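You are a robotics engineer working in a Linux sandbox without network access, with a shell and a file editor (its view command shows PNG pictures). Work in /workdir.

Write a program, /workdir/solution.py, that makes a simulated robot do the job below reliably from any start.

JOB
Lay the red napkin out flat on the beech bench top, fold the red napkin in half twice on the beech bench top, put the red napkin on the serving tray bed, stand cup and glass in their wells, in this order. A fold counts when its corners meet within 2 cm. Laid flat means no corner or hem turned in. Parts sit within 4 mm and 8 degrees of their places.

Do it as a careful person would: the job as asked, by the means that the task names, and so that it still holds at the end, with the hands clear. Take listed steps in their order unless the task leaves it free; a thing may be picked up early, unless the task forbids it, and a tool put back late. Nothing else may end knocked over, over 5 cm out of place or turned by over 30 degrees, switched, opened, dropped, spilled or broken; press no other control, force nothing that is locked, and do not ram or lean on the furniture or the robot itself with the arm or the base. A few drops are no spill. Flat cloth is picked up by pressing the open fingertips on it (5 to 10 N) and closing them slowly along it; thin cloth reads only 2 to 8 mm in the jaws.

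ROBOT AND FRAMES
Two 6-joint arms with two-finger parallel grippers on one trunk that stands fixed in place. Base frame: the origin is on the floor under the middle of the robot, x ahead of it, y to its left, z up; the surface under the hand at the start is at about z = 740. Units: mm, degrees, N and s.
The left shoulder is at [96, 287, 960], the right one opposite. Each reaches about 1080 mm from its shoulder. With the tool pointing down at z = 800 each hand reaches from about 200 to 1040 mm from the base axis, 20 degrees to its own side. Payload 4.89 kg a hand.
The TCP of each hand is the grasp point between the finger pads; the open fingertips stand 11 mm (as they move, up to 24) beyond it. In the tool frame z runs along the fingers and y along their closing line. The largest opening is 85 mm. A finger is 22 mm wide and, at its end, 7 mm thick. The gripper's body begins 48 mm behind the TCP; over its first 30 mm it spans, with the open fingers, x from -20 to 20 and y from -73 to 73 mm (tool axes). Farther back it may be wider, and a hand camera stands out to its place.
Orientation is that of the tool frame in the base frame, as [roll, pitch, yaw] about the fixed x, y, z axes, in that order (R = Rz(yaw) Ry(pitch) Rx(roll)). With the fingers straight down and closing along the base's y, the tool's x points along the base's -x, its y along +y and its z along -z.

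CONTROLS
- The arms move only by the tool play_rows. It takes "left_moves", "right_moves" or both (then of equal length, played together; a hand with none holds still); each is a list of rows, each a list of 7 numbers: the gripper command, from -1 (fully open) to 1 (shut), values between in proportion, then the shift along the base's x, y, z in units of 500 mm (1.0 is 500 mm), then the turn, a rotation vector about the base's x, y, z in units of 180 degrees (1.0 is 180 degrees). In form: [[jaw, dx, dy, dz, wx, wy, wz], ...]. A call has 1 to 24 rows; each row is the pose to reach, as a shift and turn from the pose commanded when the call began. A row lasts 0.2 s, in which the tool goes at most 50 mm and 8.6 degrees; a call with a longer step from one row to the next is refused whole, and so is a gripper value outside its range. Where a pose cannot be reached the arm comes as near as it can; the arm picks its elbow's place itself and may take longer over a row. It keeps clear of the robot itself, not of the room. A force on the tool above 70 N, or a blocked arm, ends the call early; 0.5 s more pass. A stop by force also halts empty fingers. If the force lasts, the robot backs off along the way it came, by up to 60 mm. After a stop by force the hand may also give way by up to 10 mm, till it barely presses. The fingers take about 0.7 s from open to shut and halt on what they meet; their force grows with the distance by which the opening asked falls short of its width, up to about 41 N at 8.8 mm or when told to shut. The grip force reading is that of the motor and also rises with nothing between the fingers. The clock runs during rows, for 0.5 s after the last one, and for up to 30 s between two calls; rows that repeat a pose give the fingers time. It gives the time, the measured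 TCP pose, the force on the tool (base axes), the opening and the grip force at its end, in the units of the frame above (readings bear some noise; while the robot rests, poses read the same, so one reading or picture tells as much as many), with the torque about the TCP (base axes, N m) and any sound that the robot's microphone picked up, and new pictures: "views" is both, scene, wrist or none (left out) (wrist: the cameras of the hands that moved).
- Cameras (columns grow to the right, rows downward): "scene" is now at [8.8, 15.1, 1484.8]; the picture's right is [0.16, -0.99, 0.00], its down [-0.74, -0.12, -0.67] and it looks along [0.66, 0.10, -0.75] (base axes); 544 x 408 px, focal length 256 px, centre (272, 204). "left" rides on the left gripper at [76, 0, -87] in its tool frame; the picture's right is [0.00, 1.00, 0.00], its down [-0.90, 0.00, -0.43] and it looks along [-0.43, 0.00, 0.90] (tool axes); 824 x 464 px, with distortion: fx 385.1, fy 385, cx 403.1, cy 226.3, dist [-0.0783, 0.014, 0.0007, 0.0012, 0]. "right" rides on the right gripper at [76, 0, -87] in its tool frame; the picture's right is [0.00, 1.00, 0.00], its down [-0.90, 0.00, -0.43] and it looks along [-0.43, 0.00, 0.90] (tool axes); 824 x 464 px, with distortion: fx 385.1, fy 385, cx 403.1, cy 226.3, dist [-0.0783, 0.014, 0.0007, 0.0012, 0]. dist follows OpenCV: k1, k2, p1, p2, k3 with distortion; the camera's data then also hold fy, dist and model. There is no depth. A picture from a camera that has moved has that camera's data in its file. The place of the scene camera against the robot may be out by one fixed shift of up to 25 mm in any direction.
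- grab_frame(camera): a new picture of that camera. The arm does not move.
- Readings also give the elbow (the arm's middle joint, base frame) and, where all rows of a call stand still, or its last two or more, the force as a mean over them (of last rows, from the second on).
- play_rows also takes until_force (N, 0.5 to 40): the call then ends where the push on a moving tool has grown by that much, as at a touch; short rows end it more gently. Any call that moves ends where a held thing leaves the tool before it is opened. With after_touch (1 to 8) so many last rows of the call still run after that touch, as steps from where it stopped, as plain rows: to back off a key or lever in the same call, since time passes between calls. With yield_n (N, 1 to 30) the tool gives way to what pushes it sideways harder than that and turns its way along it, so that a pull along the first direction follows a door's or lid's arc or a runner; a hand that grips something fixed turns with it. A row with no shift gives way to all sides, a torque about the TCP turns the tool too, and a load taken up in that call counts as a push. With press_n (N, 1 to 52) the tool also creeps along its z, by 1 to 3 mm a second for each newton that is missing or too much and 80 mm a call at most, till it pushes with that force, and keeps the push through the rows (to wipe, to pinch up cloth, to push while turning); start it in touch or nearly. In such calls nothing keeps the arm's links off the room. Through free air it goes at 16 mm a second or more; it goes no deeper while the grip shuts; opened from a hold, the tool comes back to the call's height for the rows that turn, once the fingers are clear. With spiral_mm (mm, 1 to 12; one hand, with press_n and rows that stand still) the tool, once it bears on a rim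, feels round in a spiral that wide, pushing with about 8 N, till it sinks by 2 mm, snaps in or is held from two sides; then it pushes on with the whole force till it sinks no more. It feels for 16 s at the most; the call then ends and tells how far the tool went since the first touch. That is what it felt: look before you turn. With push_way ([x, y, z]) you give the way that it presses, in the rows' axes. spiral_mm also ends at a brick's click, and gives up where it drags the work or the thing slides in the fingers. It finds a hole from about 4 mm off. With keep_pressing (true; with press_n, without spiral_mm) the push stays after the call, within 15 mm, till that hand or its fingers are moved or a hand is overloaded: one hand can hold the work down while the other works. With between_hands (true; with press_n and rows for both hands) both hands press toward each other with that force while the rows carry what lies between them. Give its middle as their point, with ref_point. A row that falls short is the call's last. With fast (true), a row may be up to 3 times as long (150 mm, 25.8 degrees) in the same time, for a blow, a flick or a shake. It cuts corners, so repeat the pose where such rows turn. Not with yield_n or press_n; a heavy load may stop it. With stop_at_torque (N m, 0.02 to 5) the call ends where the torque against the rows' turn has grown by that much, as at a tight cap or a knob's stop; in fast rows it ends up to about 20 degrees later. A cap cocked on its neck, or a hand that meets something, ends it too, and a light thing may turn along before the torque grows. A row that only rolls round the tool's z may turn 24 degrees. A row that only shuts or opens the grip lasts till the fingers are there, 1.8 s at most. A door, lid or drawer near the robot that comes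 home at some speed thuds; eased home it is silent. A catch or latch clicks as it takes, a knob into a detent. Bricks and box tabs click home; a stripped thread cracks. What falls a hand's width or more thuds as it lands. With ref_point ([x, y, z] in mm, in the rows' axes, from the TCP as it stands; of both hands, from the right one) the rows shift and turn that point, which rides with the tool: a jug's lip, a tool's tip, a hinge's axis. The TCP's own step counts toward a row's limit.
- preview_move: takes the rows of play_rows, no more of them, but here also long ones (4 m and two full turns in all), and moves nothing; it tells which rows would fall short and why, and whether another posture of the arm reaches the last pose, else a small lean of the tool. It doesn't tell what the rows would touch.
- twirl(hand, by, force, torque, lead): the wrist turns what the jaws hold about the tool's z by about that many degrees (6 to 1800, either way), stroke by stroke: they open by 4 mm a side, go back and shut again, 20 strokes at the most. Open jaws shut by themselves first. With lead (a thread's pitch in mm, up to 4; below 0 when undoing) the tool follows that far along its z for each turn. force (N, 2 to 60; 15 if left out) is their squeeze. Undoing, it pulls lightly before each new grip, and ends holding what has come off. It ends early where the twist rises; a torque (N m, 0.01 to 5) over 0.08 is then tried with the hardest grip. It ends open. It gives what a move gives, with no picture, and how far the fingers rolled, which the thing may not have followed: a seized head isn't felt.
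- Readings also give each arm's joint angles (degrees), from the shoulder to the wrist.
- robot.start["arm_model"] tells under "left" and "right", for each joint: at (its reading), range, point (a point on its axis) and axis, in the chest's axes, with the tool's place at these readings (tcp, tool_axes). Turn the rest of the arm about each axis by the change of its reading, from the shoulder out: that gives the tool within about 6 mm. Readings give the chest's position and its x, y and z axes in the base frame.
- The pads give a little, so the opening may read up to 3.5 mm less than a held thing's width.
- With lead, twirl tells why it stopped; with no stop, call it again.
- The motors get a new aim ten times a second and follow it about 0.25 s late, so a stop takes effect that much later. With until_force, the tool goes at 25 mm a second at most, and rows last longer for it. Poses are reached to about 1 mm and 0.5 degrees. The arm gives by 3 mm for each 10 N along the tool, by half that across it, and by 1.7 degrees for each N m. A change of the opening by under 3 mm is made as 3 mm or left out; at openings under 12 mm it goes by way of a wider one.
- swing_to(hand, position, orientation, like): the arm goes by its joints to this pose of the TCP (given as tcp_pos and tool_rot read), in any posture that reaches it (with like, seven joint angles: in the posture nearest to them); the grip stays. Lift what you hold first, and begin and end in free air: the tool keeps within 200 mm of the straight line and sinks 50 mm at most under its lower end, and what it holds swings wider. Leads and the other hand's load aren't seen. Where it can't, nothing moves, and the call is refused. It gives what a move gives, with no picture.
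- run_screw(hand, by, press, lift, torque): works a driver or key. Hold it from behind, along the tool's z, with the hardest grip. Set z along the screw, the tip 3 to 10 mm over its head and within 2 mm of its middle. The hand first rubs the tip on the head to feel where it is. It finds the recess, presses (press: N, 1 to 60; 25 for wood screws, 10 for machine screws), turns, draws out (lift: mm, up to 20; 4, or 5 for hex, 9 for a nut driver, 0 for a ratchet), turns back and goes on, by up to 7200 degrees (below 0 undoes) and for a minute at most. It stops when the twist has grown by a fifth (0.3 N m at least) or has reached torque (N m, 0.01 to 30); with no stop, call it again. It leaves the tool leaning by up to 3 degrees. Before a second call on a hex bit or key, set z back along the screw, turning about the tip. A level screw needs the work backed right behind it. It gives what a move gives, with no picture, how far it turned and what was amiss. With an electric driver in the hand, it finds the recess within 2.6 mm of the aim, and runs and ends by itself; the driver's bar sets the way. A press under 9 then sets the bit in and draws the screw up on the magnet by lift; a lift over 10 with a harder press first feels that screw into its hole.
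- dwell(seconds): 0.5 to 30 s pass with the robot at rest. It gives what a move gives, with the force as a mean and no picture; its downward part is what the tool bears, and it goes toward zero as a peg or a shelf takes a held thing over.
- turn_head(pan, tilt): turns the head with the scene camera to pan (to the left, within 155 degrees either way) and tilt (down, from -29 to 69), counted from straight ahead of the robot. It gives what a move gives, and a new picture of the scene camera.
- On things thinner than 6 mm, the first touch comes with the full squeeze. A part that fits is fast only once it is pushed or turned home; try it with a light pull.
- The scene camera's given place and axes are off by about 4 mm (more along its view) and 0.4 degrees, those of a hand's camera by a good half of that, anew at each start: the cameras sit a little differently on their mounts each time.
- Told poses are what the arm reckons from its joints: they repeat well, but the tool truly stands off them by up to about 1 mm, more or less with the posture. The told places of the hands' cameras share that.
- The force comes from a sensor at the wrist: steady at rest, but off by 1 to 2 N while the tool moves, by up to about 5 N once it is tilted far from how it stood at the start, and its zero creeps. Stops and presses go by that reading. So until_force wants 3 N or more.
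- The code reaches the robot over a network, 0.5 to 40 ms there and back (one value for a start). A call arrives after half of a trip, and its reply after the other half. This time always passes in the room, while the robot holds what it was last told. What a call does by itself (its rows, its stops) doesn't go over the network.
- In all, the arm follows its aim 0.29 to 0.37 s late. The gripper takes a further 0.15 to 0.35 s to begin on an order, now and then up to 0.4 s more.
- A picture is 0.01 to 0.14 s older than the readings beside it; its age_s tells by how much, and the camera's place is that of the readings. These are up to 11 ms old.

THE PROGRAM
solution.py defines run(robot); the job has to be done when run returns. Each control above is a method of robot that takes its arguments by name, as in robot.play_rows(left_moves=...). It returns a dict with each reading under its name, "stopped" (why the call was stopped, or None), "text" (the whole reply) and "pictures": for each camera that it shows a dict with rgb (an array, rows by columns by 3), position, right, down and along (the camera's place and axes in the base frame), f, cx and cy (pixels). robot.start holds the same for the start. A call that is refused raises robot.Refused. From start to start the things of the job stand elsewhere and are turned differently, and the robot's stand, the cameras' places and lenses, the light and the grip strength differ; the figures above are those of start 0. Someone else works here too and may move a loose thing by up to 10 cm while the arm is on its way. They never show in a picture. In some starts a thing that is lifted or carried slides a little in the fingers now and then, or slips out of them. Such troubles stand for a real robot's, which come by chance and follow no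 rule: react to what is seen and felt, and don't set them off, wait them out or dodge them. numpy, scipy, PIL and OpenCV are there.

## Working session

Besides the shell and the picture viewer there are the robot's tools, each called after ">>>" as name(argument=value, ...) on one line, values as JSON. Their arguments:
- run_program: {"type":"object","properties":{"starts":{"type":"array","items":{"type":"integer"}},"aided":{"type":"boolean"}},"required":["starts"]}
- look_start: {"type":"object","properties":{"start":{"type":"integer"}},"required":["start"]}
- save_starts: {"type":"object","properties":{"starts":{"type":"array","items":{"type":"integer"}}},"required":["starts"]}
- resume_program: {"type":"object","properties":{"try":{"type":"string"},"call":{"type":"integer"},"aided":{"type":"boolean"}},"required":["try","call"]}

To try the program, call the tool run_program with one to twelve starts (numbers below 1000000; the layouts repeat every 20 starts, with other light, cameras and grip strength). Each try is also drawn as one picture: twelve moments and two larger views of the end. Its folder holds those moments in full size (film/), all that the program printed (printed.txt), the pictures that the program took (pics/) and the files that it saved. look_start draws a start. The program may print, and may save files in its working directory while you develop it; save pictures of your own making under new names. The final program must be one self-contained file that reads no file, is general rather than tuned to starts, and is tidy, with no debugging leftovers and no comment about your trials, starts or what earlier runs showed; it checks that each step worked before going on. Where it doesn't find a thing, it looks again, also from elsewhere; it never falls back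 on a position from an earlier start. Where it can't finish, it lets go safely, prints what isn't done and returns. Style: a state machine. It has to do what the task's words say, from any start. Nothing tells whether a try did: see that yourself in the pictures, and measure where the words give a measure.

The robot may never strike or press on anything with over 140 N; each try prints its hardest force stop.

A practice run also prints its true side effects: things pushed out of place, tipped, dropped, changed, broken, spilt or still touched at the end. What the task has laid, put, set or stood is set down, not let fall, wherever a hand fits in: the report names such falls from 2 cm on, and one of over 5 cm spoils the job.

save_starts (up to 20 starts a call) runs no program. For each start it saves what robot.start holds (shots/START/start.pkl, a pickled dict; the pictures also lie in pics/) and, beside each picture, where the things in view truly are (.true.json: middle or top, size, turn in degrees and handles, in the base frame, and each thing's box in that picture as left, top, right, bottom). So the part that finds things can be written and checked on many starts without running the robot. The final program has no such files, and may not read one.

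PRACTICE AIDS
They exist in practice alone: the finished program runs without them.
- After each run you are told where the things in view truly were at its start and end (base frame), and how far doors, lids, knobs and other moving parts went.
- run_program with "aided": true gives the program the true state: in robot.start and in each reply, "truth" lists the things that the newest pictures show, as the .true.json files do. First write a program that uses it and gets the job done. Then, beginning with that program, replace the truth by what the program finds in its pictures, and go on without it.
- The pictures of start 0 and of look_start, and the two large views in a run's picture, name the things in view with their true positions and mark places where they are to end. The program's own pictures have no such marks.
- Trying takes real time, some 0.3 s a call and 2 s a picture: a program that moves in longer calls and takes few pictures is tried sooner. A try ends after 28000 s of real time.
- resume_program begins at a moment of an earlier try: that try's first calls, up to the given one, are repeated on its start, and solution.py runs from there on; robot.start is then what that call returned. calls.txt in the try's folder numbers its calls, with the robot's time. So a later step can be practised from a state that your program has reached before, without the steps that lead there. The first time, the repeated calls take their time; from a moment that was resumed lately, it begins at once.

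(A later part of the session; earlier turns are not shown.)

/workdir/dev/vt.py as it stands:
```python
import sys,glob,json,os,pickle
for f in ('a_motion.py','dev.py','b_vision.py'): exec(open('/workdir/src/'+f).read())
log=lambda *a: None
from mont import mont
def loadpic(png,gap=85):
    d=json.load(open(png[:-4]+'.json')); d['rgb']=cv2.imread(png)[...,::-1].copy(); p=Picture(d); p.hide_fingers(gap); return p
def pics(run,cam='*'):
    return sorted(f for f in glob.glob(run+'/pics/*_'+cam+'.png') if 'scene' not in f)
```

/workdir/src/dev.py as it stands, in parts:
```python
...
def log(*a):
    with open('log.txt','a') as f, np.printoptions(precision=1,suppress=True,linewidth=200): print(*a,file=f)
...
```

```bash
cd /workdir; python3 dev/sm.py 053; grep -h variant runs/053_start{1,2,3,5,6,8,9,11,13,14,16,18}/log.txt | cut -c1-80 | awk '{print (index($0,"hem")>0)}' | xargs
```

```text
1 T567.4: [0.36] TIP (2.8) t260 (1.6) t336 (1.6/1.6) t399 (5.2/1.6) SL t273 (0.8/1.6) CO !nocloth [0.25] TIP (2.8) t232 (2.8) t335 (2.8/7.6) t344 (2.4/2.8) t352 (2.4/2.4) t336 (2.4/2.4) t328 (2.4/8.4) t444 (2.0/8.0) SL t300 (2.0/8.4) CO
2 T472.4: [0.37] TIP (3.6) t405 (1.6/2.0) SL t304 (0.4/2.0) !nocloth [0.89 s293 b6 d18 x41] RE (2.0/2.0) [0.96 s343 b3 d14 x25] SQ [1.01 s352 b6 d15 x10] SW [1.00 s354 b6 d15 x10] SQ [1.01 s350 b4 d14 x11] SQ [1.01 s351 b5 d14 x11] F1 (3.2/2.4) <1 16.8 17.8> F2 (7.6/5.2) <2 15.6 16.4 32.5> TOW (2.4) [-5.8 5.2] turn -9.557029112166205 <D 13.5 16.3 30.> V [-0.5 0.6] V [0.3 0.3] V
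3 T459.2: [0.36] TIP (2.0) t466 (2.0/2.0) SL t316 (2.0/2.0) CO [0.87 s297 b5 d6 x2] RE (2.0/2.3) [1.00 s347 b8 d15 x27] SW [1.00 s348 b9 d16 x30] RE (2.0/2.3) [1.01 s339 b8 d12 x27] SW [1.01 s334 b5 d12 x28] SQ [1.02 s349 b4 d14 x5] F1 (2.0/2.0) <1 15.8 32.9> F2 (5.9/2.3) <2 15.3 29. 68.3> TOW (3.1) [-0.3 12.4] turn -1.2007872765441903 <D 16.2 25.6 65.6> V [ 1.2 -0.1] V [-0.4 -0. ] V
5 T506.1: [0.36] TIP (5.7) t406 (2.4/2.1) SL t312 (0.0/2.1) !nocloth [0.68] RE (2.4/2.4) [0.95 s342 b5 d20 x34] RE (3.6/3.9) [0.98 s341 b10 d16 x23] SW [0.99 s344 b6 d16 x24] SQ [1.00 s352 b6 d16 x8] SQ [1.01 s352 b7 d17 x6] F1 (5.1/2.1) <1 30. 37.8> F2 (8.1/3.6) <2 22.2 22.5 49.6> TOW (3.6) [-2.8 13.8] turn -6.795251638204562 <D 10.9 26.7 57.6> V [0.3 0.1] V [ 0.4 -0.2] V
6 T572.2: !hasmoved !itwas !otherarm [0.37] TIP (1.9) t400 (1.6/1.9) t332 (1.6/2.5) t342 (4.7/2.5) t389 (1.9/0.0) !nocloth [0.32] TIP (9.3) t333 (3.7/9.3) t308 (3.1/3.1) t378 (1.9/3.1) t361 (1.9/1.9) t372 (1.9/1.9) t388 (1.9/1.6) SL t257 (1.9/2.5) CO
8 T562.6: [0.37] TIP (5.7) t283 (3.6) t418 (1.6/2.1) SL t287 (1.6/2.1) CO [0.82] RE (7.3/2.3) !slip [0.64] RE (2.3/10.9) [0.81] RE (3.6/6.8) !slip [0.80] RE (2.3/4.7) [0.99 s336 b17 d14 x2] SW [1.00 s338 b24 d17 x7] TIP (0.0/2.1) t383 (3.6/2.1) t338 (2.1/4.4) t394 (6.0/2.1) SL t243 (2.3/2.1) CO
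9 T564.6: [0.36] TIP (2.4) t220 (3.2) t287 (1.9) t322 (1.9/1.9) !nocloth [0.39] TIP (1.9) t374 (0.3/1.9) !nocloth [0.32] TIP (3.2) t206 (2.4) t304 (2.4/2.4) t290 (2.9) t321 (2.9/1.9) t391 (3.5/1.9) SL t375 (1.6/1.9) CO [0.45] TIP (1.9)
11 T555.7: !hasmoved !itwas [0.36] TIP (7.4) t268 (2.3) t422 (2.3/2.0) SL t263 (2.3/6.2) CO [0.86 s277 b14 d10 x34] RE (2.3/2.3) [1.00 s341 b8 d12 x12] SW [1.00 s345 b6 d15 x13] SQ [1.01 s347 b9 d41 x5] RE (4.3/7.4) [1.01 s345 b9 d14 x3] SW [1.01 s342 b7 d14 x3] F1 (4.3/2.0) <1 26.6 34.> F2 (2.7/5.5) <2 6.3 16.1 42.2> TOW (8.2) [41.4 -6.4] turn -18.59012839013127 <D 6.8 15.1 38.3> V [-0.2 0.1] V [-1.2 -0.2] V
13 T287.9: !otherarm [0.37] TIP (2.0) t460 (5.6/2.0) SL t310 (3.2/2.0) CO [0.94 s303 b10 d16 x6] RE (2.0/2.4) [1.01 s343 b8 d15 x38] SW !allround !otherarm !otherarm !otherarm
14 T473.5: !slip !slip [0.36] TIP (0.0) !nocloth [0.36] TIP (1.6) t505 (2.9/1.6) SL t347 (3.6/0.8) CO [0.99 s340 b11 d19 x18] RE (2.0/2.0) [1.01 s350 b11 d18 x29] RE (2.0/6.0) [1.00 s343 b3 d12 x21] SQ [1.03 s354 b5 d14 x6] F1 (2.3/2.0) <1 6.8 30.2> F2 (2.9/6.0) <2 15.8 19.8 39.3> TOW !thetray <2 15.8 19.8 39.3> TOW !thetray
16 T479.1: [0.37] TIP (2.1) t423 (5.5/2.1) SL t275 (7.6/2.1) CO [0.87 s294 b13 d6 x50] RE (2.1/2.1) [1.01 s345 b8 d12 x11] SW [1.00 s343 b8 d11 x10] RE (2.5/2.1) [1.02 s345 b5 d10 x9] SW [1.02 s335 b6 d11 x15] SQ [1.04 s353 b5 d11 x3] F1 (2.1/2.1) <1 13.9 33.8> F2 (2.9/6.5) <2 2.2 11.7 25.6> TOW (2.5) [5.5 6.5] turn 2.7699511359037103 <D 2.2 12.1 28.3> V [0.7 0.8] V [-0.3 -0. ] V
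18 T563.6: [0.38] TIP (2.9) t385 (2.4/2.4) t301 (2.4/2.0) t351 (4.4/2.0) t376 (2.0/1.5) t398 (3.3/1.5) SL t311 (0.0/1.5) !nocloth [0.32] TIP (5.3) t368 (4.8/1.5) t336 (2.4/0.0) !nocloth [0.38] TIP (0.0) !nocloth [0.38] TIP (2.0) t275 (0.9) t392 (0.9/6.8) SL !slip
0 0 1 0 1 1 0 0 1 1 1 0
```

```bash
cd /workdir/dev; HALF=230 PX=400 COLS=3 python3 sn.py 053 FOLD1 2:0 3:0 5:0 11:0 14:0 16:0; cp m.png m1.png; HALF=230 PX=400 COLS=3 python3 sn.py 053 inspected 2:-1 3:-1 5:-1 11:-1 14:-1 16:-1; grep -h "T FOLD1" ../runs/053_start{2,3,5,11,14,16}/log.txt
```

```text
T FOLD1 t 348.0 [[818, -78, 746], [461, -78, 743], [447, -69, 741], [802, -72, 741]] open 0.52 top 757.0 pairs [ 16.8  17.8 371.1]
T FOLD1 t 348.1 [[788, -227, 750], [772, -200, 740], [440, -124, 745], [448, -137, 741]] open 0.52 top 756.0 pairs [ 15.8  32.9 363. ]
T FOLD1 t 377.8 [[793, -99, 741], [434, -100, 741], [419, -74, 741], [763, -76, 740]] open 0.52 top 767.0 pairs [ 30.   37.8 374.8]
T FOLD1 t 440.0 [[694, -103, 746], [346, -90, 741], [332, -121, 741], [679, -123, 755]] open 0.52 top 759.0 pairs [ 26.6  34.  362.5]
T FOLD1 t 421.1 [[728, -265, 749], [712, -241, 740], [381, -175, 744], [387, -178, 743]] open 0.52 top 754.0 pairs [  6.8  30.2 358.5]
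T FOLD1 t 356.5 [[819, -81, 745], [804, -51, 741], [459, -78, 746], [471, -83, 741]] open 0.51 top 754.0 pairs [ 13.9  33.8 360. ]
```

View /workdir/dev/m.png

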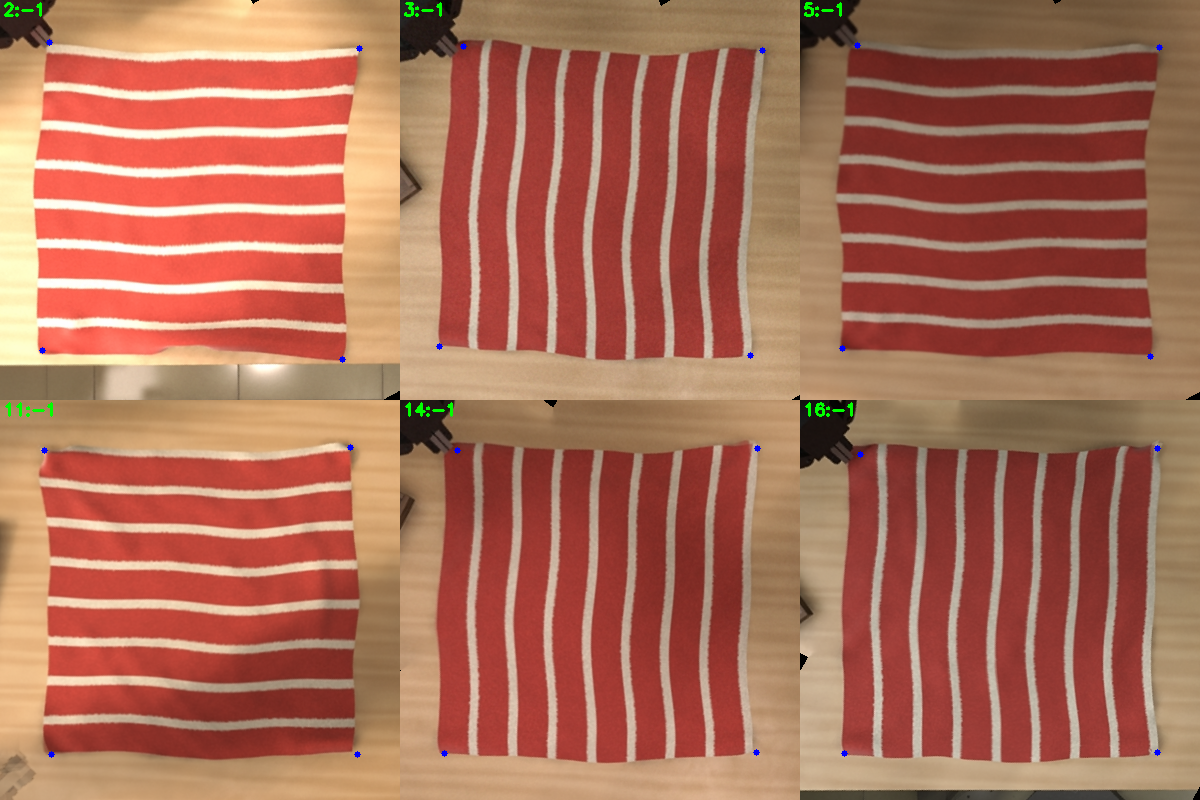

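View /workdir/dev/m1.png

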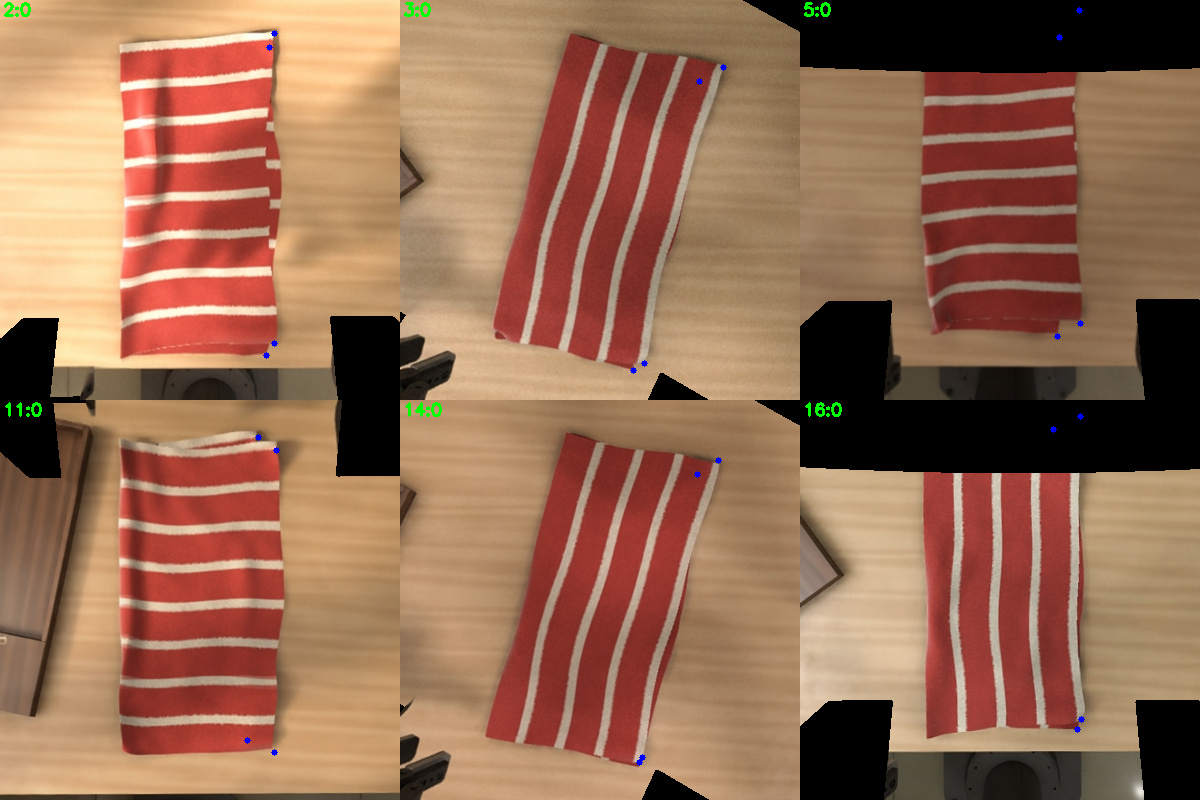

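```bash
cd /workdir; python3 - <<'E'
import glob,numpy as np
for d in sorted(glob.glob('runs/05[013]_start*')):
    out=[];last=''
    for l in open(d+'/log.txt'):
        if l.startswith('== ') and l.split()[1]!='inspect': last=l.split()[1][:3]
        if l.startswith('T inspected') and float(l.split('open')[1].split()[0])>0.93:
            c=np.array(eval(l[l.index('[['):l.index(']]')+2]),float)[:,:2]
            n=np.linalg.norm
            cr=np.cross(c[1]-c[0],c[2]-c[1])
            out.append(f"{last}{'+' if cr>0 else '-'}{n(c[0]-c[2]):.0f}/{n(c[1]-c[3]):.0f}")
    if out: print(d[5:],*out)
E
for r in 013 016 019 022 025 028 030 031; do for d in runs/${r}_*; do echo $d $(head -c 150 $d/printed.txt | tr '\n' ' '); done; done 2>/dev/null | head -20; ls runs/053_start2; cat dev/e5.py | head -40
```

```text
051_start12 rel-492/427
051_start3 rel+499/477 squ+499/495
051_start4 rel+500/460 cle+500/460 cle+500/460 cle+500/460
051_start5 rel+501/460 rel+505/463 cle+505/463 cle+505/463
051_start7 rel+499/422
053_start11 rel+503/475 smo+503/478 squ+505/492 rel+501/482 smo+501/492
053_start13 rel+507/464
053_start14 han+501/467 rel+506/471 rel+500/476 squ+503/489
053_start16 rel+499/466 smo+499/475 rel+502/470 smo+502/472 squ+503/484
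053_start2 rel-501/474 squ-504/497 smo-504/496 squ-504/497 squ-504/497
053_start3 rel+507/470 smo+507/472 rel+507/473 smo+510/473 squ+504/485
053_start5 rel-500/479 rel-497/474 smo-504/474 squ-503/492 squ-503/492
053_start8 rel-492/475 smo-492/477
runs/013_start9
runs/016_start9 Traceback (most recent call last): File "<frozen runpy>", line 203, in _run_module_as_main File "<frozen runpy>", line 88, in _run_code File "/o
runs/019_start9
runs/022_start9
runs/025_start9 Traceback (most recent call last): File "<frozen runpy>", line 203, in _run_module_as_main File "<frozen runpy>", line 88, in _run_code File "/o
runs/028_start9 Traceback (most recent call last): File "<frozen runpy>", line 203, in _run_module_as_main File "<frozen runpy>", line 88, in _run_code File "/o
runs/030_start9 Traceback (most recent call last): File "<frozen runpy>", line 203, in _run_module_as_main File "<frozen runpy>", line 88, in _run_code File "/o
runs/031_start9
calls.txt
film
film.png
log.txt
pics
printed.txt
solution.py
def run(robot):
    b=Bot(robot); b.frame('scene')
    oc=corners(b)[:,:2]
    pinch2(b,hem_spots(oc[1],oc[2],oc.mean(0))); T(b,'pinched')
    L,R=b.pos('left'),b.pos('right'); w=np.linalg.norm(L-R)/2; log('w',w)
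    y0=100
    route(b,{'left':[([600,y0+w,1000],down(-90)),([480,y0+w,1110],down(-90))],'right':[([600,y0-w,1000],down(90)),([480,y0-w,1110],down(90))]}); b.show('hang')
    stretch(b); b.frame('scene'); T(b,'hang')
    L,R=b.pos('left'),b.pos('right'); w=np.linalg.norm(L-R)/2; log('w',w)
    path=[(440,1100),(450,1060),(760,790),(800,768)]
    route(b,{h:[([x,y0+s*w,z],down(-90*s)) for x,z in path] for h,s in (('left',1),('right',-1))},step=35,views='scene'); b.show('laid'); T(b,'laid')
    release(b,HANDS)
    b.move(left=([600,450,1000],down(0)),right=([600,y0,1120],down(0,20)),views='both',jaw=-1); T(b,'end')<stdin>:9: DeprecationWarning: Arrays of 2-dimensional vectors are deprecated. Use arrays of 3-dimensional vectors instead. (deprecated in NumPy 2.0)
```

```bash
cd /workdir/src; for f in x_common x_c1 x_g1 x_g3 x_p1 x_z1; do echo "## $f"; cut -c1-220 $f.py; done; cd ..; for d in runs/0[1234]*; do echo $(basename $d) $(grep -h "^T " $d/log.txt 2>/dev/null| tail -1 | sed 's/\[\[.*\]\]//' | cut -c1-70); done | awk '{k=substr($1,1,3); if(k!=p) print; p=k}'
```

```text
## x_common
class Picture:
    def __init__(s,d): s.d=d
def pinch(H,spots,opening,force,dg=15,z=5):
    H.move({h:[at_height(p,45),at_height(p,z)] for h,p in spots.items()},gap=opening)
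    H.grip(list(spots),[opening]*5+list(np.arange(opening,11,-dg)[1:])+[0,0,0,0,0],press_n=force)
    show(H,'pinched')
def go(H,goals,height=150):
    P=H.poses()
    H.move({h:[at_height(P[h],max(height,P[h][2]-BENCH_Z)),at_height(g,height)] for h,g in goals.items()})
def spots_of(a,b,inset):
    u=unit(a-b); return a-u*inset,b+u*inset,u
def lay(H,hands,d,v,back,views=None):
    mv=H.move
    H.move=lambda ways,**k: mv({h:[within_reach(h,p) for p in w] for h,w in ways.items()},**k)
    P={h:H.pose(h) for h in hands}; hang=v.get('hang',205); run=v.get('run',200); tilt=v.get('tilt',30)
    lean=np.r_[0,0,0,0,-d*tilt*v.get('hl',0)]; fw=v.get('fw',50)
    H.move({h:[shifted(at_height(P[h],100),d*0),shifted(at_height(P[h],hang+10),d*fw),shifted(at_height(P[h],hang+10),-d*back)+lean] for h in hands},step=30)
    H.call('dwell',seconds=1.5); log('gaps',[H.gap(h) for h in hands])
    truth(H,'hang')
    for amount in v.get('stretch',[]):
        Q=H.poses(); w=unit(Q['left'][:2]-Q['right'][:2])
        H.move({'left':[shifted(Q['left'],w*amount/2)],'right':[shifted(Q['right'],-w*amount/2)]},step=2); H.call('dwell',seconds=1.0); show(H,'stretch'); truth(H,'stretched')
    if v.get('stretch'):
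        Q=H.poses(); w=unit(Q['left'][:2]-Q['right'][:2]); k=sum(v['stretch'])/2
        P={'left':shifted(P['left'],w*k),'right':shifted(P['right'],-w*k)}
    if v.get('dwell'): H.call('dwell',seconds=v['dwell']); truth(H,'dwelt')
    for ax in v.get('shake',[]):
        Q={h:H.pose(h) for h in hands}; w={'z':np.r_[0,0,1.0,0,0,0],'d':np.r_[d,0,0,0,0],'r':np.r_[left_of(d),0,0,0,0]}[ax[0]]*ax[1]
        rows={h:[Q[h]+w*k for k in ax[2]] for h in hands}
        H.play(rows,{h:[0]*len(ax[2]) for h in hands},fast=True); truth(H,'shaken '+ax[0])
    H.move({h:[shifted(at_height(P[h],z),d*(s-back))+np.r_[0,0,0,0,-d*a*tilt] for s,z,a in v.get('path',((15,170,0),(run-30,28,1),(run,v.get('end',10),1)))] for h in hands},step=v.get('step',25))
    H.move({h:[shifted(H.pose(h),up=6)] for h in hands},gap=v.get('rel',30))
    H.move({h:[shifted(H.pose(h),d*v.get('sweep',0),v.get('sweep',0)*0.5),shifted(H.pose(h),d*v.get('sweep',0),v.get('sweep',0)*0.5)-np.r_[tool_axes(H.pose(h))[:,2]*90,0,0,0]] for h in hands},views='wrist')
    return truth(H,'off')
## x_c1
def run(robot):
    v=variant(); H=Hands(robot); oc=truth(H,'start')[:,:2]; n=thing(H); log(n)
    bed=thing(H,'serving tray bed'); B=np.array(bed['top'][:2])
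    K=oc.mean(0); cs=np.array(n['corners'])[:,:2]; C=cs[np.argmax(np.linalg.norm(cs-K,axis=1))]
    d=unit(C-K); a0=bearing(d); a1=67.0; ins=v['inset']
    H.move({'right':[pose([500,-250],250,0)]})
    flip=180*v.get('flip',0)
    p=pose(C-d*ins,0,a0-flip); go(H,{'left':p}); H.picture('left')
    pinch(H,{'left':p},v['op'],8); truth(H,'pinched')
    G=H.pose('left')[:2]; R=norm(G-K)-124
    end=B+heading(a1)*R; run_in=end-heading(a1)*330
    way=[]; c=G-d*R*1.2
    pts=[G+(run_in-G)*t for t in np.linspace(0,1,5)]+[run_in+(end-run_in)*t for t in np.linspace(0,1,12)[1:]]
    for q in pts:
        c=q-unit(q-c)*R*1.2; way.append(pose(q,v['lift'],bearing(q-c)-flip))
    way[-1]=at_height(way[-1],16); way[-2]=at_height(way[-2],26)
    H.move({'left':way[:9]},step=20); truth(H,'mid')
    H.move({'left':way[9:]},step=20); truth(H,'there')
    if v.get('press'): H.grip(['left'],[0,0,0,0,15,30,45,60,v['op']+8,v['op']+8,v['op']+8],press_n=v['press'])
    else: H.grip(['left'],[v['op']]*3)
    H.move({'left':[at_height(H.pose('left'),120),pose(B-[60,0],200,0,(-15,0))]},gap=85,views='wrist'); truth(H,'off'); log(thing(H))
## x_g1
def run(robot):
    v=variant(); H=Hands(robot); oc=truth(H,'start')
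    H.move({'right':[pose([500,-100],200,0)]})
    for k,(op,c,w,force,dg) in enumerate(v['tests']):
        A=(oc[1]+oc[2])[:2]/2; B=(oc[0]+oc[3])[:2]/2; u=unit(A-B); d=left_of(u)
        h=HANDS[k%2]; ids=[1,2] if k%2==0 else [0,3]; inward=-u if k%2==0 else u; C=A if k%2==0 else B
        p=within_reach(h,pose(C+inward*c+d*w,0,bearing(u)-90))
        go(H,{h:p},60)
        H.move({h:[at_height(p,5)]},gap=op)
        H.grip([h],[op]*5+list(np.arange(op,11,-dg)[1:])+[0,0,0,0],press_n=force); g0=H.gap(h)
        H.move({h:[shifted(at_height(p,110),inward*30)]},step=25); H.call('grab_frame',camera='scene'); n=np.array(thing(H)['own_corners'])
        g1=H.gap(h); H.call('grab_frame',camera=h)
        H.move({h:[shifted(at_height(p,8),-inward*op/2)]},step=25)
        H.move({h:[shifted(H.pose(h),up=5)]},gap=op*0.6);H.move({h:[shifted(H.pose(h),up=50),shifted(H.pose(h),[0,200*SIDE[h]],up=100)]})
        H.call('grab_frame',camera='scene'); o=np.array(thing(H)['own_corners']); i,j=ids
        log((op,c,w,force,dg),h[0],'gap',g0,g1,'z up',n[ids,2]-740,'| offs before',(oc[i]-oc[j])[:2],'up',(n[i]-n[j])[:2],'after',(o[i]-o[j])[:2],'z',o[ids,2]-740,'len',round(norm(o[0]-o[1])),round(norm(o[3]-o[2])))
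        oc=o
## x_g3
def looking(xy,height,yaw,back=25.0):
    p=pose(xy,height,yaw,-back*heading(yaw))
    p[:3]-=tool_axes(p)@np.array([76,0,-87-TIP])
    return p
def run(robot):
    v=variant(); H=Hands(robot); oc=truth(H,'start')[:,:2]
    A=(oc[1]+oc[2])/2; B=(oc[0]+oc[3])/2; u=unit(A-B); d=left_of(u)
    H.move({'right':[looking(B-d*210+u*30,170,bearing(d),-30)]},gap=85)
    p=pose(B+u*22+d*(176-v['in']),0,bearing(u)-180+v.get('yaw',8))
    go(H,{'left':p},100); H.move({'left':[at_height(p,5)]},gap=v['op']); H.picture('left')
    H.grip(['left'],[v['op']]*5+[v['op']-15,0,0,0],press_n=7); show(H,'pinched'); H.picture('left')
    P=H.pose('left')
    for a,b,z in v['poses']:
        H.move({'left':[shifted(at_height(P,z),u*a-d*b)]},step=20); truth(H,str((a,b,z))); H.picture('right')
    show(H,'end')
## x_p1
def run(robot):
    v=variant(); H=Hands(robot); oc=truth(H,'start')[:,:2]
    A=(oc[1]+oc[2])/2; B=(oc[0]+oc[3])/2; M=(A+B)/2; u=unit(A-B); d=left_of(u)
    H.move({'left':[pose([650,450],200,0)]})
    for t in v['tests']:
        p=pose(M+d*t['inset']+u*t.get('x',0),0,bearing(d),d*t.get('pitch',0)); g=t['gap']
        go(H,{'right':p},80)
        H.move({'right':[at_height(p,4)]},gap=g)
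        H.grip(['right'],[g]*6,press_n=t['force'],views='wrist'); show(H,'pressed')
        for gs in t['gs']:
            H.grip(['right'],gs,press_n=t['force'],views='wrist'); show(H,'closing')
        H.move({'right':[at_height(p,45)]},views='wrist'); show(H,'up')
        H.move({'right':[at_height(p,5)]})
        H.grip(['right'],[0,0,0,0,20,40,g,g],press_n=5)
        H.move({'right':[at_height(p,80)]},views='wrist'); truth(H,'after')
## x_z1
def run(robot):
    v=variant(); H=Hands(robot); oc=truth(H,'start')[:,:2]; op=v['op']; c=op/2+v['tail']
    A=(oc[1]+oc[2])/2; B=(oc[0]+oc[3])/2; u=unit(A-B); d=left_of(u)
    b=B+u*c+d*v['w']; a=B+u*(c+4)+d*(172-18)
    sp={'left':pose(a,0,bearing(-d)),'right':pose(b,0,bearing(d))}
    H.move({'left':[pose(a+[0,150],150,-45)],'right':[pose(b-[0,150],150,45)]}); go(H,sp)
    pinch(H,sp,op,10); truth(H,'pinched')
    L=353-c-op/2; P=H.poses()
    def way(pts,step=25,**k): H.move({h:[within_reach(h,shifted(at_height(P[h],z),u*s)) for s,z in pts] for h in HANDS},step=step,**k)
    way([(80,120),(200,L+30),(-20,L+30)],30); H.call('dwell',seconds=1.5); truth(H,'hang'); log('gaps',[H.gap(h) for h in HANDS])
    half=(L+v['tail'])/2
    way([(10,L+10),(100,L-40),(210,L-half-15)]); o=truth(H,'lower')[:,:2]
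    s2=((o[1]+o[2])/2-P['right'][:2])@u+v['tail']
    way([(s2+half-v['tail'],L-half-8),(s2+0.5*(L-half),0.68*(L-half)),(s2,v['hover'])],20); o=truth(H,'hover',True)[:,:2]; H.picture('right'); H.picture('left')
    Q=H.poses(); tgt=(o[1]+o[2])/2; e=tgt+u*v['tail']+d*v['w']-Q['right'][:2]; log('corr',e)
    H.move({h:[shifted(Q[h],e),at_height(shifted(Q[h],e),10)] for h in HANDS},step=6)
    H.grip(HANDS,[0]*5,press_n=v['press']); truth(H,'pressed'); H.picture('right'); Q=H.poses()
    ops=list(np.arange(12,op+v.get('more',0),8))+[op+v.get('more',0)]*3
    H.play({h:[shifted(Q[h],u*o_/2) for o_ in ([0]+ops)[:-1]] for h in HANDS},{h:ops for h in HANDS},press_n=v['press']); truth(H,'wiped'); H.picture('right')
    H.move({h:[shifted(H.pose(h),up=70)] for h in HANDS},step=15); oc=truth(H,'off')[:,:2]; H.picture('right')
    H.move({'left':[pose([550,450],250,0)],'right':[pose(oc.mean(0)+u*87,230,0,(-10,0))]},gap=85); H.picture('right')
010_start9
011_start9
012_start109
013_start9
014_start9
015_start9
016_start9 T start t 86.2 open 0.96 top 755.0 pairs [337.9 341.4 495.9]
017_start9 T off t 137.3 open 0.31 top 767.0 pairs [ 38.5 72.6 143.1]
018_start9 T after t 154.2 open 0.46 top 775.0 pairs [ 10. 22. 276.3]
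019_start9 T {'at': [15, 15], 'by': [-12, 0], 'force': 0, 'z': 3} t 171.2 open 0
020_start9 T shaken z t 111.1 open 0.12 top 1024.0 pairs [ 18.5 18.8 360.3]
021_start1000
022_start9 T off t 140.5 open 0.27 top 764.0 pairs [ 6.2 14.2 44.8]
023_start9 T start t 119.0 open 0.52 top 759.0 pairs [ 12.9 16.4 366.6]
024_start9 T hang t 134.6 open 0.07 top 956.0 pairs [15.7 20.5 36.6]
025_start9 T start t 119.0 open 0.52 top 759.0 pairs [ 12.9 16.4 366.6]
026_start9 T off t 141.7 open 0.28 top 763.0 pairs [12.2 13.6 38.2]
027_start9 T off t 141.3 open 0.28 top 761.0 pairs [19.7 20.4 47.2]
028_start9 T start t 86.2 open 0.96 top 755.0 pairs [337.9 341.4 495.9]
029_start9 T stretched t 119.2 open 0.07 top 954.0 pairs [ 11.5 20.6 352.9]
030_start9 T free t 102.5 open 0.98 top 749.0 pairs [349.3 350.7 500.7]
031_start9 T off t 129.4 open 0.52 top 755.0 pairs [ 5. 11.8 362.9]
032_start9 T off t 153.5 open 0.27 top 773.0 pairs [14.9 22.7 54.5]
033_start9 T off t 153.8 open 0.34 top 772.0 pairs [ 33.1 40.6 135.4]
034_start9 T start t 132.3 open 0.52 top 755.0 pairs [ 5. 11.8 362.9]
035_start9 T start t 132.3 open 0.52 top 755.0 pairs [ 5. 11.8 362.9]
036_start9 T start t 132.3 open 0.52 top 755.0 pairs [ 5. 11.8 362.9]
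037_start9 T start t 132.3 open 0.52 top 755.0 pairs [ 5. 11.8 362.9]
038_start9 T off t 157.7 open 0.32 top 770.0 pairs [ 25.4 26.1 142. ]
039_start9 T off t 162.1 open 0.29 top 767.0 pairs [10.8 19.6 64.1]
040_start9 T off t 160.3 open 0.34 top 771.0 pairs [ 24.1 52.7 198.2]
041_start9 T off t 159.8 open 0.29 top 772.0 pairs [13. 19.1 37.7]
042_start9 T 60 t 154.1 open 0.4 top 833.0 pairs [ 5.9 16.3 220.2]
043_start9 T 60 t 153.7 open 0.41 top 828.0 pairs [ 5.5 17.7 247.8]
044_start9 T off t 160.3 open 0.27 top 769.0 pairs [ 7.8 15.3 34.3]
045_start9 T off t 165.3 open 0.27 top 763.0 pairs [ 4.7 9.5 21.4]
046_start9 T off t 160.0 open 0.28 top 760.0 pairs [13.4 29.4 50.3]
047_start9 T off t 170.6 open 0.26 top 773.0 pairs [22. 27.9 64.9]
048_start9 T (10, 135, 200) t 160.3 open 0.29 top 953.0 pairs [ 3.6 40.8 302.
049_start9 T off t 199.9 open 0.25 top 779.0 pairs [ 7.1 10.4 20.9]
```

```bash
cd /workdir; for r in 018 019 023 025; do echo "## $r"; tail -n 14 runs/${r}_start9/solution.py | cut -c1-200 | grep -A12 "def run" | head -12; grep -v "^variant" runs/${r}_start9/log.txt | cut -c1-210 | head -12; done; which gcc g++ cc clang; python3 -c "import numba" ; python3 -c "import mujoco"
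```

```text
## 018
T start t 119.0 [[481, 13, 741], [836, 31, 748], [847, 34, 742], [496, 10, 747]] open 0.52 top 759.0 pairs [ 12.9  16.4 366.6]
pressed t 126.7 | l [649.7, 449.8, 940.0, -0.5, 0.1, -0.1] F[0.0, 0.3, -0.2] gap 30.1 ff 0.0 | r [664.2, 38.0, 737.0, 93.2, 0.0, -0.1] F[-1.2, -1.4, 10.3] gap 60.8 ff 2.7
closing t 128.8 | l [649.7, 449.9, 940.0, -0.5, 0.1, -0.1] F[-0.2, 0.3, -0.1] gap 30.1 ff 0.0 | r [665.0, 38.8, 740.8, 93.2, -0.0, 0.1] F[-0.7, 1.1, 10.4] gap 40.0 ff 2.4
closing t 130.5 | l [649.7, 449.8, 940.0, -0.5, 0.1, -0.1] F[-0.1, 0.3, -0.3] gap 30.1 ff 0.0 | r [665.2, 38.8, 742.5, 93.2, -0.0, 0.1] F[0.3, -0.5, 10.4] gap 18.9 ff 3.0
closing t 132.8 | l [649.7, 449.8, 940.0, -0.5, 0.1, -0.1] F[-0.1, 0.4, -0.2] gap 30.1 ff 0.1 | r [664.2, 38.6, 742.5, 93.2, 0.1, 0.1] F[0.0, -1.1, 10.3] gap 9.9 ff 40.9
up t 133.9 | l [650.0, 449.8, 939.7, -0.5, 0.1, -0.1] F[-0.1, 0.2, -0.4] gap 30.1 ff 0.2 | r [663.6, 37.5, 779.5, 93.2, -0.1, 0.1] F[0.2, 0.0, -0.1] gap 9.9 ff 40.1
T after t 138.9 [[499, -3, 741], [818, 14, 741], [817, 4, 741], [523, -10, 747]] open 0.49 top 766.0 pairs [ 10.   25.7 319.5]
pressed t 142.9 | l [649.8, 449.8, 939.9, -0.5, 0.1, -0.1] F[-0.2, 0.2, -0.4] gap 30.1 ff 0.1 | r [664.4, 38.6, 737.0, 93.2, 0.1, -0.3] F[-1.0, -0.7, 5.9] gap 60.0 ff 1.4
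closing t 144.7 | l [649.8, 449.8, 939.9, -0.5, 0.1, -0.1] F[-0.3, 0.2, -0.3] gap 30.1 ff 0.1 | r [664.9, 39.1, 741.3, 93.2, 0.4, -0.1] F[0.9, -0.3, 6.3] gap 38.4 ff 1.7
closing t 146.6 | l [649.8, 449.8, 939.9, -0.5, 0.1, -0.1] F[-0.3, 0.2, -0.3] gap 30.1 ff 0.0 | r [664.8, 38.9, 742.9, 93.2, 0.1, 0.0] F[1.1, -0.2, 6.0] gap 18.9 ff 0.7
closing t 148.3 | l [649.8, 449.8, 939.9, -0.5, 0.1, -0.1] F[-0.4, 0.3, -0.1] gap 30.1 ff 0.1 | r [664.9, 39.1, 743.2, 93.1, 0.5, 0.2] F[1.2, -0.5, 5.4] gap 9.9 ff 39.5
up t 149.4 | l [649.9, 449.8, 939.8, -0.5, 0.1, -0.1] F[-0.2, 0.4, -0.2] gap 30.1 ff 0.0 | r [663.5, 37.7, 782.3, 93.6, -0.3, -0.3] F[0.2, -0.4, 0.0] gap 9.6 ff 38.7
## 019
T start t 119.0 [[481, 13, 741], [836, 31, 748], [847, 34, 742], [496, 10, 747]] open 0.52 top 759.0 pairs [ 12.9  16.4 366.6]
low t 125.7 | l [649.9, 450.2, 940.2, -0.0, 0.1, -0.2] F[-0.3, 0.0, -0.1] gap 30.1 ff 0.0 | r [517.0, 33.3, 744.2, 93.4, -0.1, -0.1] F[0.3, -0.2, 0.6] gap 0.0 ff 31.9
slid t 127.4 | l [649.9, 450.2, 940.2, -0.0, 0.1, -0.2] F[-0.6, 0.0, -0.1] gap 30.1 ff 0.1 | r [517.5, 21.8, 743.4, 93.4, 0.5, 0.1] F[0.1, 0.3, 0.3] gap 0.0 ff 31.0
T {'at': [22, 22], 'by': [0, -12], 'force': 0, 'z': 4} t 128.2 [[481, 13, 741], [836, 31, 748], [847, 34, 742], [499, 8, 747]] open 0.52 top 759.0 pairs [ 12.9  19.6 366.6]
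   moved [[0.0, 0.0], [0.0, 0.0], [0.0, 0.0], [3.0, -2.0]]
pressed t 132.0 | l [649.9, 450.2, 940.2, -0.0, 0.1, -0.2] F[-0.2, 0.2, -0.1] gap 30.1 ff 0.0 | r [520.1, 31.6, 742.8, 93.4, 0.0, -0.1] F[0.4, -0.2, 0.8] gap 0.0 ff 32.0
slid t 133.5 | l [649.8, 450.2, 940.2, -0.0, 0.1, -0.2] F[-0.2, -0.2, -0.2] gap 30.1 ff 0.1 | r [508.6, 30.3, 742.3, 93.4, 0.0, -0.1] F[1.3, 0.0, 2.5] gap 0.0 ff 32.0
T {'at': [22, 22], 'by': [-12, 0], 'force': 2} t 134.3 [[473, 13, 741], [830, 28, 749], [840, 31, 742], [487, 8, 744]] open 0.52 top 759.0 pairs [ 12.6  15.2 367.4]
   moved [[-8.0, 0.0], [-6.0, -3.0], [-7.0, -3.0], [-12.0, 0.0]]
pressed t 138.1 | l [649.9, 450.2, 940.2, -0.0, 0.1, -0.2] F[-0.1, 0.2, -0.3] gap 30.1 ff 0.1 | r [508.1, 31.2, 743.8, 93.4, 0.0, -0.1] F[0.1, -0.4, 0.7] gap 0.0 ff 32.2
slid t 139.8 | l [649.8, 450.2, 940.3, -0.0, 0.1, -0.2] F[-0.2, 0.3, -0.2] gap 30.1 ff 0.0 | r [508.6, 19.1, 742.2, 93.4, -0.0, -0.0] F[-0.1, 0.6, 3.1] gap 0.0 ff 31.7
T {'at': [22, 22], 'by': [0, -12], 'force': 2} t 140.7 [[474, 1, 742], [830, 28, 749], [840, 32, 742], [488, -3, 745]] open 0.53 top 757.0 pairs [ 12.8  14.9 367.3]
## 023
def run(robot):
    v=variant(); H=Hands(robot); oc=truth(H,'start')[:,:2]
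    A=(oc[1]+oc[2])/2; B=(oc[0]+oc[3])/2; M=(A+B)/2; u=unit(A-B); d=left_of(u)
    M=M+u*v.get('off',0)
    a,b=M+d*(176-v['ina']),M+d*v['inb']; w=d; e=u*v['d2']
    sp={'left':pose(a,0,bearing(-w),-w*v.get('apart',0)),'right':pose(b,0,bearing(w),w*v.get('apart',0))}
    H.move({'left':[pose(a+[0,150],150,-45)],'right':[pose(b-[0,150],150,45)]}); go(H,sp)
    pinch(H,sp,v['gap2'],v.get('force',10),dg=v.get('dg',15))
    H.call('grab_frame',camera='left'); H.call('grab_frame',camera='right')
    oc=lay(H,HANDS,e,v,v.get('back',110))[:,:2]
    H.move({'left':[pose([550,450],250,0)],'right':[pose(oc.mean(0)+e*87,230,0,(-20,0))]},gap=85,views='wrist')
T start t 119.0 [[481, 13, 741], [836, 31, 748], [847, 34, 742], [496, 10, 747]] open 0.52 top 759.0 pairs [ 12.9  16.4 366.6]
pinched t 131.9 | l [657.1, 179.4, 741.2, -86.5, 0.4, -0.5] F[0.9, -0.4, 9.6] gap 2.4 ff 41.7 | r [664.1, 48.5, 742.3, 93.8, 0.5, 0.3] F[-0.4, 1.2, 9.9] gap 2.9 ff 15.4
NOT FREE {'left': array([657.1, 179.4, 741.2, -86.5,   0.4,  -0.5]), 'right': array([664.1,  48.5, 742.3,  93.8,   0.5,   0.3])} {'left': [array([702. , 182.1, 863. , -86.5,   0.4,  -0.5]), array([806.8, 188.3,
## 025
def run(robot):
    v=variant(); H=Hands(robot); oc=truth(H,'start')[:,:2]
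    A=(oc[1]+oc[2])/2; B=(oc[0]+oc[3])/2; M=(A+B)/2; u=unit(A-B); d=left_of(u)
    M=M+u*v.get('off',0)
    a,b=M+d*(176-v['ina']),M+d*v['inb']; w=d; e=u*v['d2']
    sp={'left':pose(a,0,bearing(-w),-w*v.get('apart',0)),'right':pose(b,0,bearing(w),w*v.get('apart',0))}
    H.move({'left':[pose(a+[0,150],150,-45)],'right':[pose(b-[0,150],150,45)]}); go(H,sp)
    pinch(H,sp,v['gap2'],v.get('force',10),dg=v.get('dg',15))
    H.call('grab_frame',camera='left'); H.call('grab_frame',camera='right')
    oc=lay(H,HANDS,e,v,v.get('back',110))[:,:2]
    H.move({'left':[pose([550,450],250,0)],'right':[pose(oc.mean(0)+e*87,230,0,(-20,0))]},gap=85,views='wrist')
T start t 119.0 [[481, 13, 741], [836, 31, 748], [847, 34, 742], [496, 10, 747]] open 0.52 top 759.0 pairs [ 12.9  16.4 366.6]
pinched t 131.3 | l [656.3, 179.3, 741.3, -86.5, 0.3, -0.1] F[-0.4, -0.4, 10.2] gap 4.8 ff 4.2 | r [664.1, 46.1, 742.2, 93.3, 0.7, 0.3] F[0.1, 1.1, 9.7] gap 1.6 ff 41.7
NOT FREE {'left': array([656.3, 179.3, 741.3, -86.5,   0.3,  -0.1]), 'right': array([664.1,  46.1, 742.2,  93.3,   0.7,   0.3])} {'left': [array([701.2, 181.9, 863. , -86.5,   0.3,  -0.1]), array([806.1, 188.2,which: no gcc in (/usr/local/sbin:/usr/local/bin:/usr/sbin:/usr/bin:/sbin:/bin)
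which: no g++ in (/usr/local/sbin:/usr/local/bin:/usr/sbin:/usr/bin:/sbin:/bin)
which: no cc in (/usr/local/sbin:/usr/local/bin:/usr/sbin:/usr/bin:/sbin:/bin)
which: no clang in (/usr/local/sbin:/usr/local/bin:/usr/sbin:/usr/bin:/sbin:/bin)
Traceback (most recent call last):
  File "<string>", line 1, in <module>
    import numba
ModuleNotFoundError: No module named 'numba'
```

```bash
cd /workdir; for r in 034 035 037; do echo "## $r"; grep -v "^variant\|^T start" runs/${r}_start9/log.txt | cut -c1-200 | head -10; done; for r in 038 039 040 041 044 045 046; do echo "## $r" $(grep variant runs/${r}_start9/log.txt | cut -c1-230); grep "^T off" runs/${r}_start9/log.txt | cut -c1-130; done; cut -c1-200 src/x_f6.py src/x_f4.py
```

```text
## 034
## 035
## 037
(72, 45, 20, 10, 15) l gap 3.2 3.2 z up [93. 96.] | offs before [-3.  4.] up [-2.  6.] after [-24.   8.] z [1. 1.] len 305 312
(72, 45, 20, 10, 15) r gap 4.8 4.8 z up [ 98. 107.] | offs before [-16.   7.] up [-9.  6.] after [-16.  13.] z [1. 1.] len 315 311
(72, 45, 20, 10, 15) l gap 3.2 3.2 z up [90. 89.] | offs before [-12.  14.] up [-1. 14.] after [-4. 22.] z [1. 1.] len 303 285
(72, 45, 20, 10, 15) r gap 6.7 3.5 z up [ 83. 106.] | offs before [-21.  17.] up [-3. 16.] after [-9. 16.] z [1. 1.] len 300 300
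(60, 45, 20, 10, 15) l gap 5.1 3.2 z up [89. 86.] | offs before [-10.  19.] up [ 3. 24.] after [-9. 34.] z [1. 1.] len 284 278
(60, 45, 20, 10, 15) r gap 4.0 4.0 z up [90. 99.] | offs before [-13.  22.] up [14. 11.] after [19. 21.] z [ 1. 10.] len 279 313
## 038 variant {'ina': 18, 'inb': 22, 'd2': -1, 'gap2': 80, 'tilt': 25, 'path': [[30, 190, 0.6], [130, 135, 0.6], [240, 28, 1], [265, 10, 1]], 'back': 130, 'hl': 0.6, 'apart': 0}
T off t 157.7 [[721, 176, 751], [719, 150, 750], [678, 59, 741], [654, 51, 743]] open 0.32 top 770.0 pairs [ 25.4  26.1 142. ]
## 039 variant {'ina': 18, 'inb': 22, 'd2': -1, 'gap2': 72, 'tilt': 25, 'path': [[30, 190, 0.6], [130, 135, 0.6], [240, 28, 1], [265, 10, 1]], 'back': 130, 'hl': 0.6, 'apart': 0}
T off t 162.1 [[701, 106, 744], [680, 57, 741], [676, 47, 741], [675, 76, 741]] open 0.29 top 767.0 pairs [10.8 19.6 64.1]
## 040 variant {'ina': 18, 'inb': 22, 'd2': -1, 'gap2': 52, 'tilt': 25, 'path': [[30, 190, 0.6], [130, 135, 0.6], [240, 28, 1], [265, 10, 1]], 'back': 130, 'hl': 0.6, 'apart': 0}
T off t 160.3 [[740, 222, 741], [735, 203, 755], [692, 65, 743], [642, 50, 750]] open 0.34 top 771.0 pairs [ 24.1  52.7 198.2]
## 041 variant {'ina': 18, 'inb': 20, 'd2': -1, 'gap2': 85, 'tilt': 0, 'path': [[30, 190, 0.6], [130, 135, 0.6], [240, 28, 1], [265, 14, 1]], 'back': 110, 'la': 0, 'lb': 55, 'flip': 1, 'sweep': 30, 'hang': 190}
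T off t 159.8 [[653, 73, 741], [658, 64, 749], [639, 38, 741], [626, 52, 742]] open 0.29 top 772.0 pairs [13.  19.1 37.7]
## 044 variant {'ina': 18, 'inb': 40, 'd2': -1, 'gap2': 52, 'tilt': 25, 'path': [[30, 190, 0.6], [130, 135, 0.6], [240, 28, 1], [265, 10, 1]], 'back': 120, 'hl': 0.6, 'apart': 0, 'off': 3, 'hang': 195}
T off t 160.3 [[658, 59, 741], [687, 75, 741], [681, 61, 742], [661, 53, 745]] open 0.27 top 769.0 pairs [ 7.8 15.3 34.3]
## 045 variant {'ina': 18, 'inb': 40, 'd2': -1, 'gap2': 76, 'tilt': 25, 'path': [[30, 190, 0.6], [130, 135, 0.6], [240, 28, 1], [265, 10, 1]], 'back': 120, 'hl': 0.6, 'apart': 0, 'off': 3, 'hang': 195}
T off t 165.3 [[683, 71, 744], [674, 66, 744], [667, 57, 746], [671, 64, 741]] open 0.27 top 763.0 pairs [ 4.7  9.5 21.4]
## 046 variant {'ina': 18, 'inb': 40, 'd2': -1, 'gap2': 64, 'tilt': 25, 'path': [[30, 190, 0.6], [130, 135, 0.6], [240, 28, 1], [265, 10, 1]], 'back': 120, 'hl': 0.6, 'apart': 0, 'off': 3, 'hang': 195}
T off t 160.0 [[678, 65, 741], [684, 65, 753], [665, 41, 752], [635, 54, 751]] open 0.28 top 760.0 pairs [13.4 29.4 50.3]
def short(op): return 13.0*(op/85.0)**2.4
def run(robot):
    v=variant(); H=Hands(robot); oc=truth(H,'start')[:,:2]
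    A=(oc[1]+oc[2])/2; B=(oc[0]+oc[3])/2; M=(A+B)/2; u=unit(A-B); d=left_of(u)
    M=M+u*v.get('off',0); op=v['gap2']
    a,b=M+d*(176-v['ina']),M+d*v['inb']; w=d; e=u*v['d2']
    sp={'left':pose(a,0,bearing(-w),-w*v['la']),'right':pose(b,0,bearing(w),w*v['lb'])}
    sp={'left':pose(a,0,bearing(-w),-w*v['la']),'right':pose(b,0,bearing(-w),w*v['lb'])} if v.get('flip') else sp
    sp={h:nearest_yaw(h,p) for h,p in sp.items()}; log(sp)
    H.move({'left':[pose(a+[0,150],150,sp['left'][3]/2)],'right':[pose(b-[0,150],150,sp['right'][3]/2)]}); go(H,sp,100)
    def at(h,o,z):
        p=sp[h]; lean=norm(p[4:]); q=at_height(p,z+11*np.sin(np.radians(lean))); q[:2]+=tool_axes(p)[:2,2]*short(o); q[2]+=tool_axes(p)[2,2]*short(op); return q
    H.move({h:[at(h,op,45),at(h,op,7)] for h in HANDS},gap=op); show(H,'low')
    ops=[op]*6+list(np.arange(op,11,-10)[1:])+[0]*5
    H.play({h:[at(h,o,7) for o in ops] for h in HANDS},{h:ops for h in HANDS},press_n=v.get('force',10),push_way=[0,0,-1]); show(H,'pinched')
    H.call('grab_frame',camera='left'); H.call('grab_frame',camera='right')
    oc=lay(H,HANDS,e,v,v.get('back',110))[:,:2]
    H.move({'left':[pose([550,450],250,0)],'right':[pose(oc.mean(0)+e*87,230,0,(-10,0))]},gap=85,views='wrist')
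def quad(H,tag):
    oc=truth(H,tag); d=lambda i,j: round(norm(oc[i]-oc[j]))
    log('    sides',d(0,1),d(1,2),d(2,3),d(3,0),'diag',d(0,2),d(1,3)); return oc[:,:2]
def run(robot):
    v=variant(); H=Hands(robot); oc=quad(H,'start')
    H.move({'right':[pose([500,-200],250,0)]})
    for pull in v['pulls']:
        a,b,u=spots_of(oc[1],oc[3],28)
        sp={'left':pose(a,0,bearing(u)),'right':pose(b,0,bearing(u))}
        go(H,sp,60); H.move({h:[at_height(p,4)] for h,p in sp.items()},gap=0)
        H.grip(HANDS,[0]*5,press_n=4); P=H.poses()
        H.move({'left':[shifted(P['left'],u*pull/2)],'right':[shifted(P['right'],-u*pull/2)]},step=2,press_n=4); show(H,'pulled'); quad(H,'held')
        H.move({h:[at_height(H.pose(h),60)] for h in HANDS}); oc=quad(H,'free')
    far,near,u=spots_of((oc[1]+oc[2])/2,(oc[0]+oc[3])/2,14); d=left_of(u)*v['d1']
    sp={'left':pose(far,0,bearing(u)),'right':pose(near,0,bearing(u))}
    go(H,sp)
    pinch(H,sp,44,9)
    oc=lay(H,HANDS,d,v,110)[:,:2]
    H.move({'left':[pose([550,520],250,0)],'right':[pose(oc.mean(0)+d*40,260,0,(-10,0))]},gap=85,views='wrist')
```

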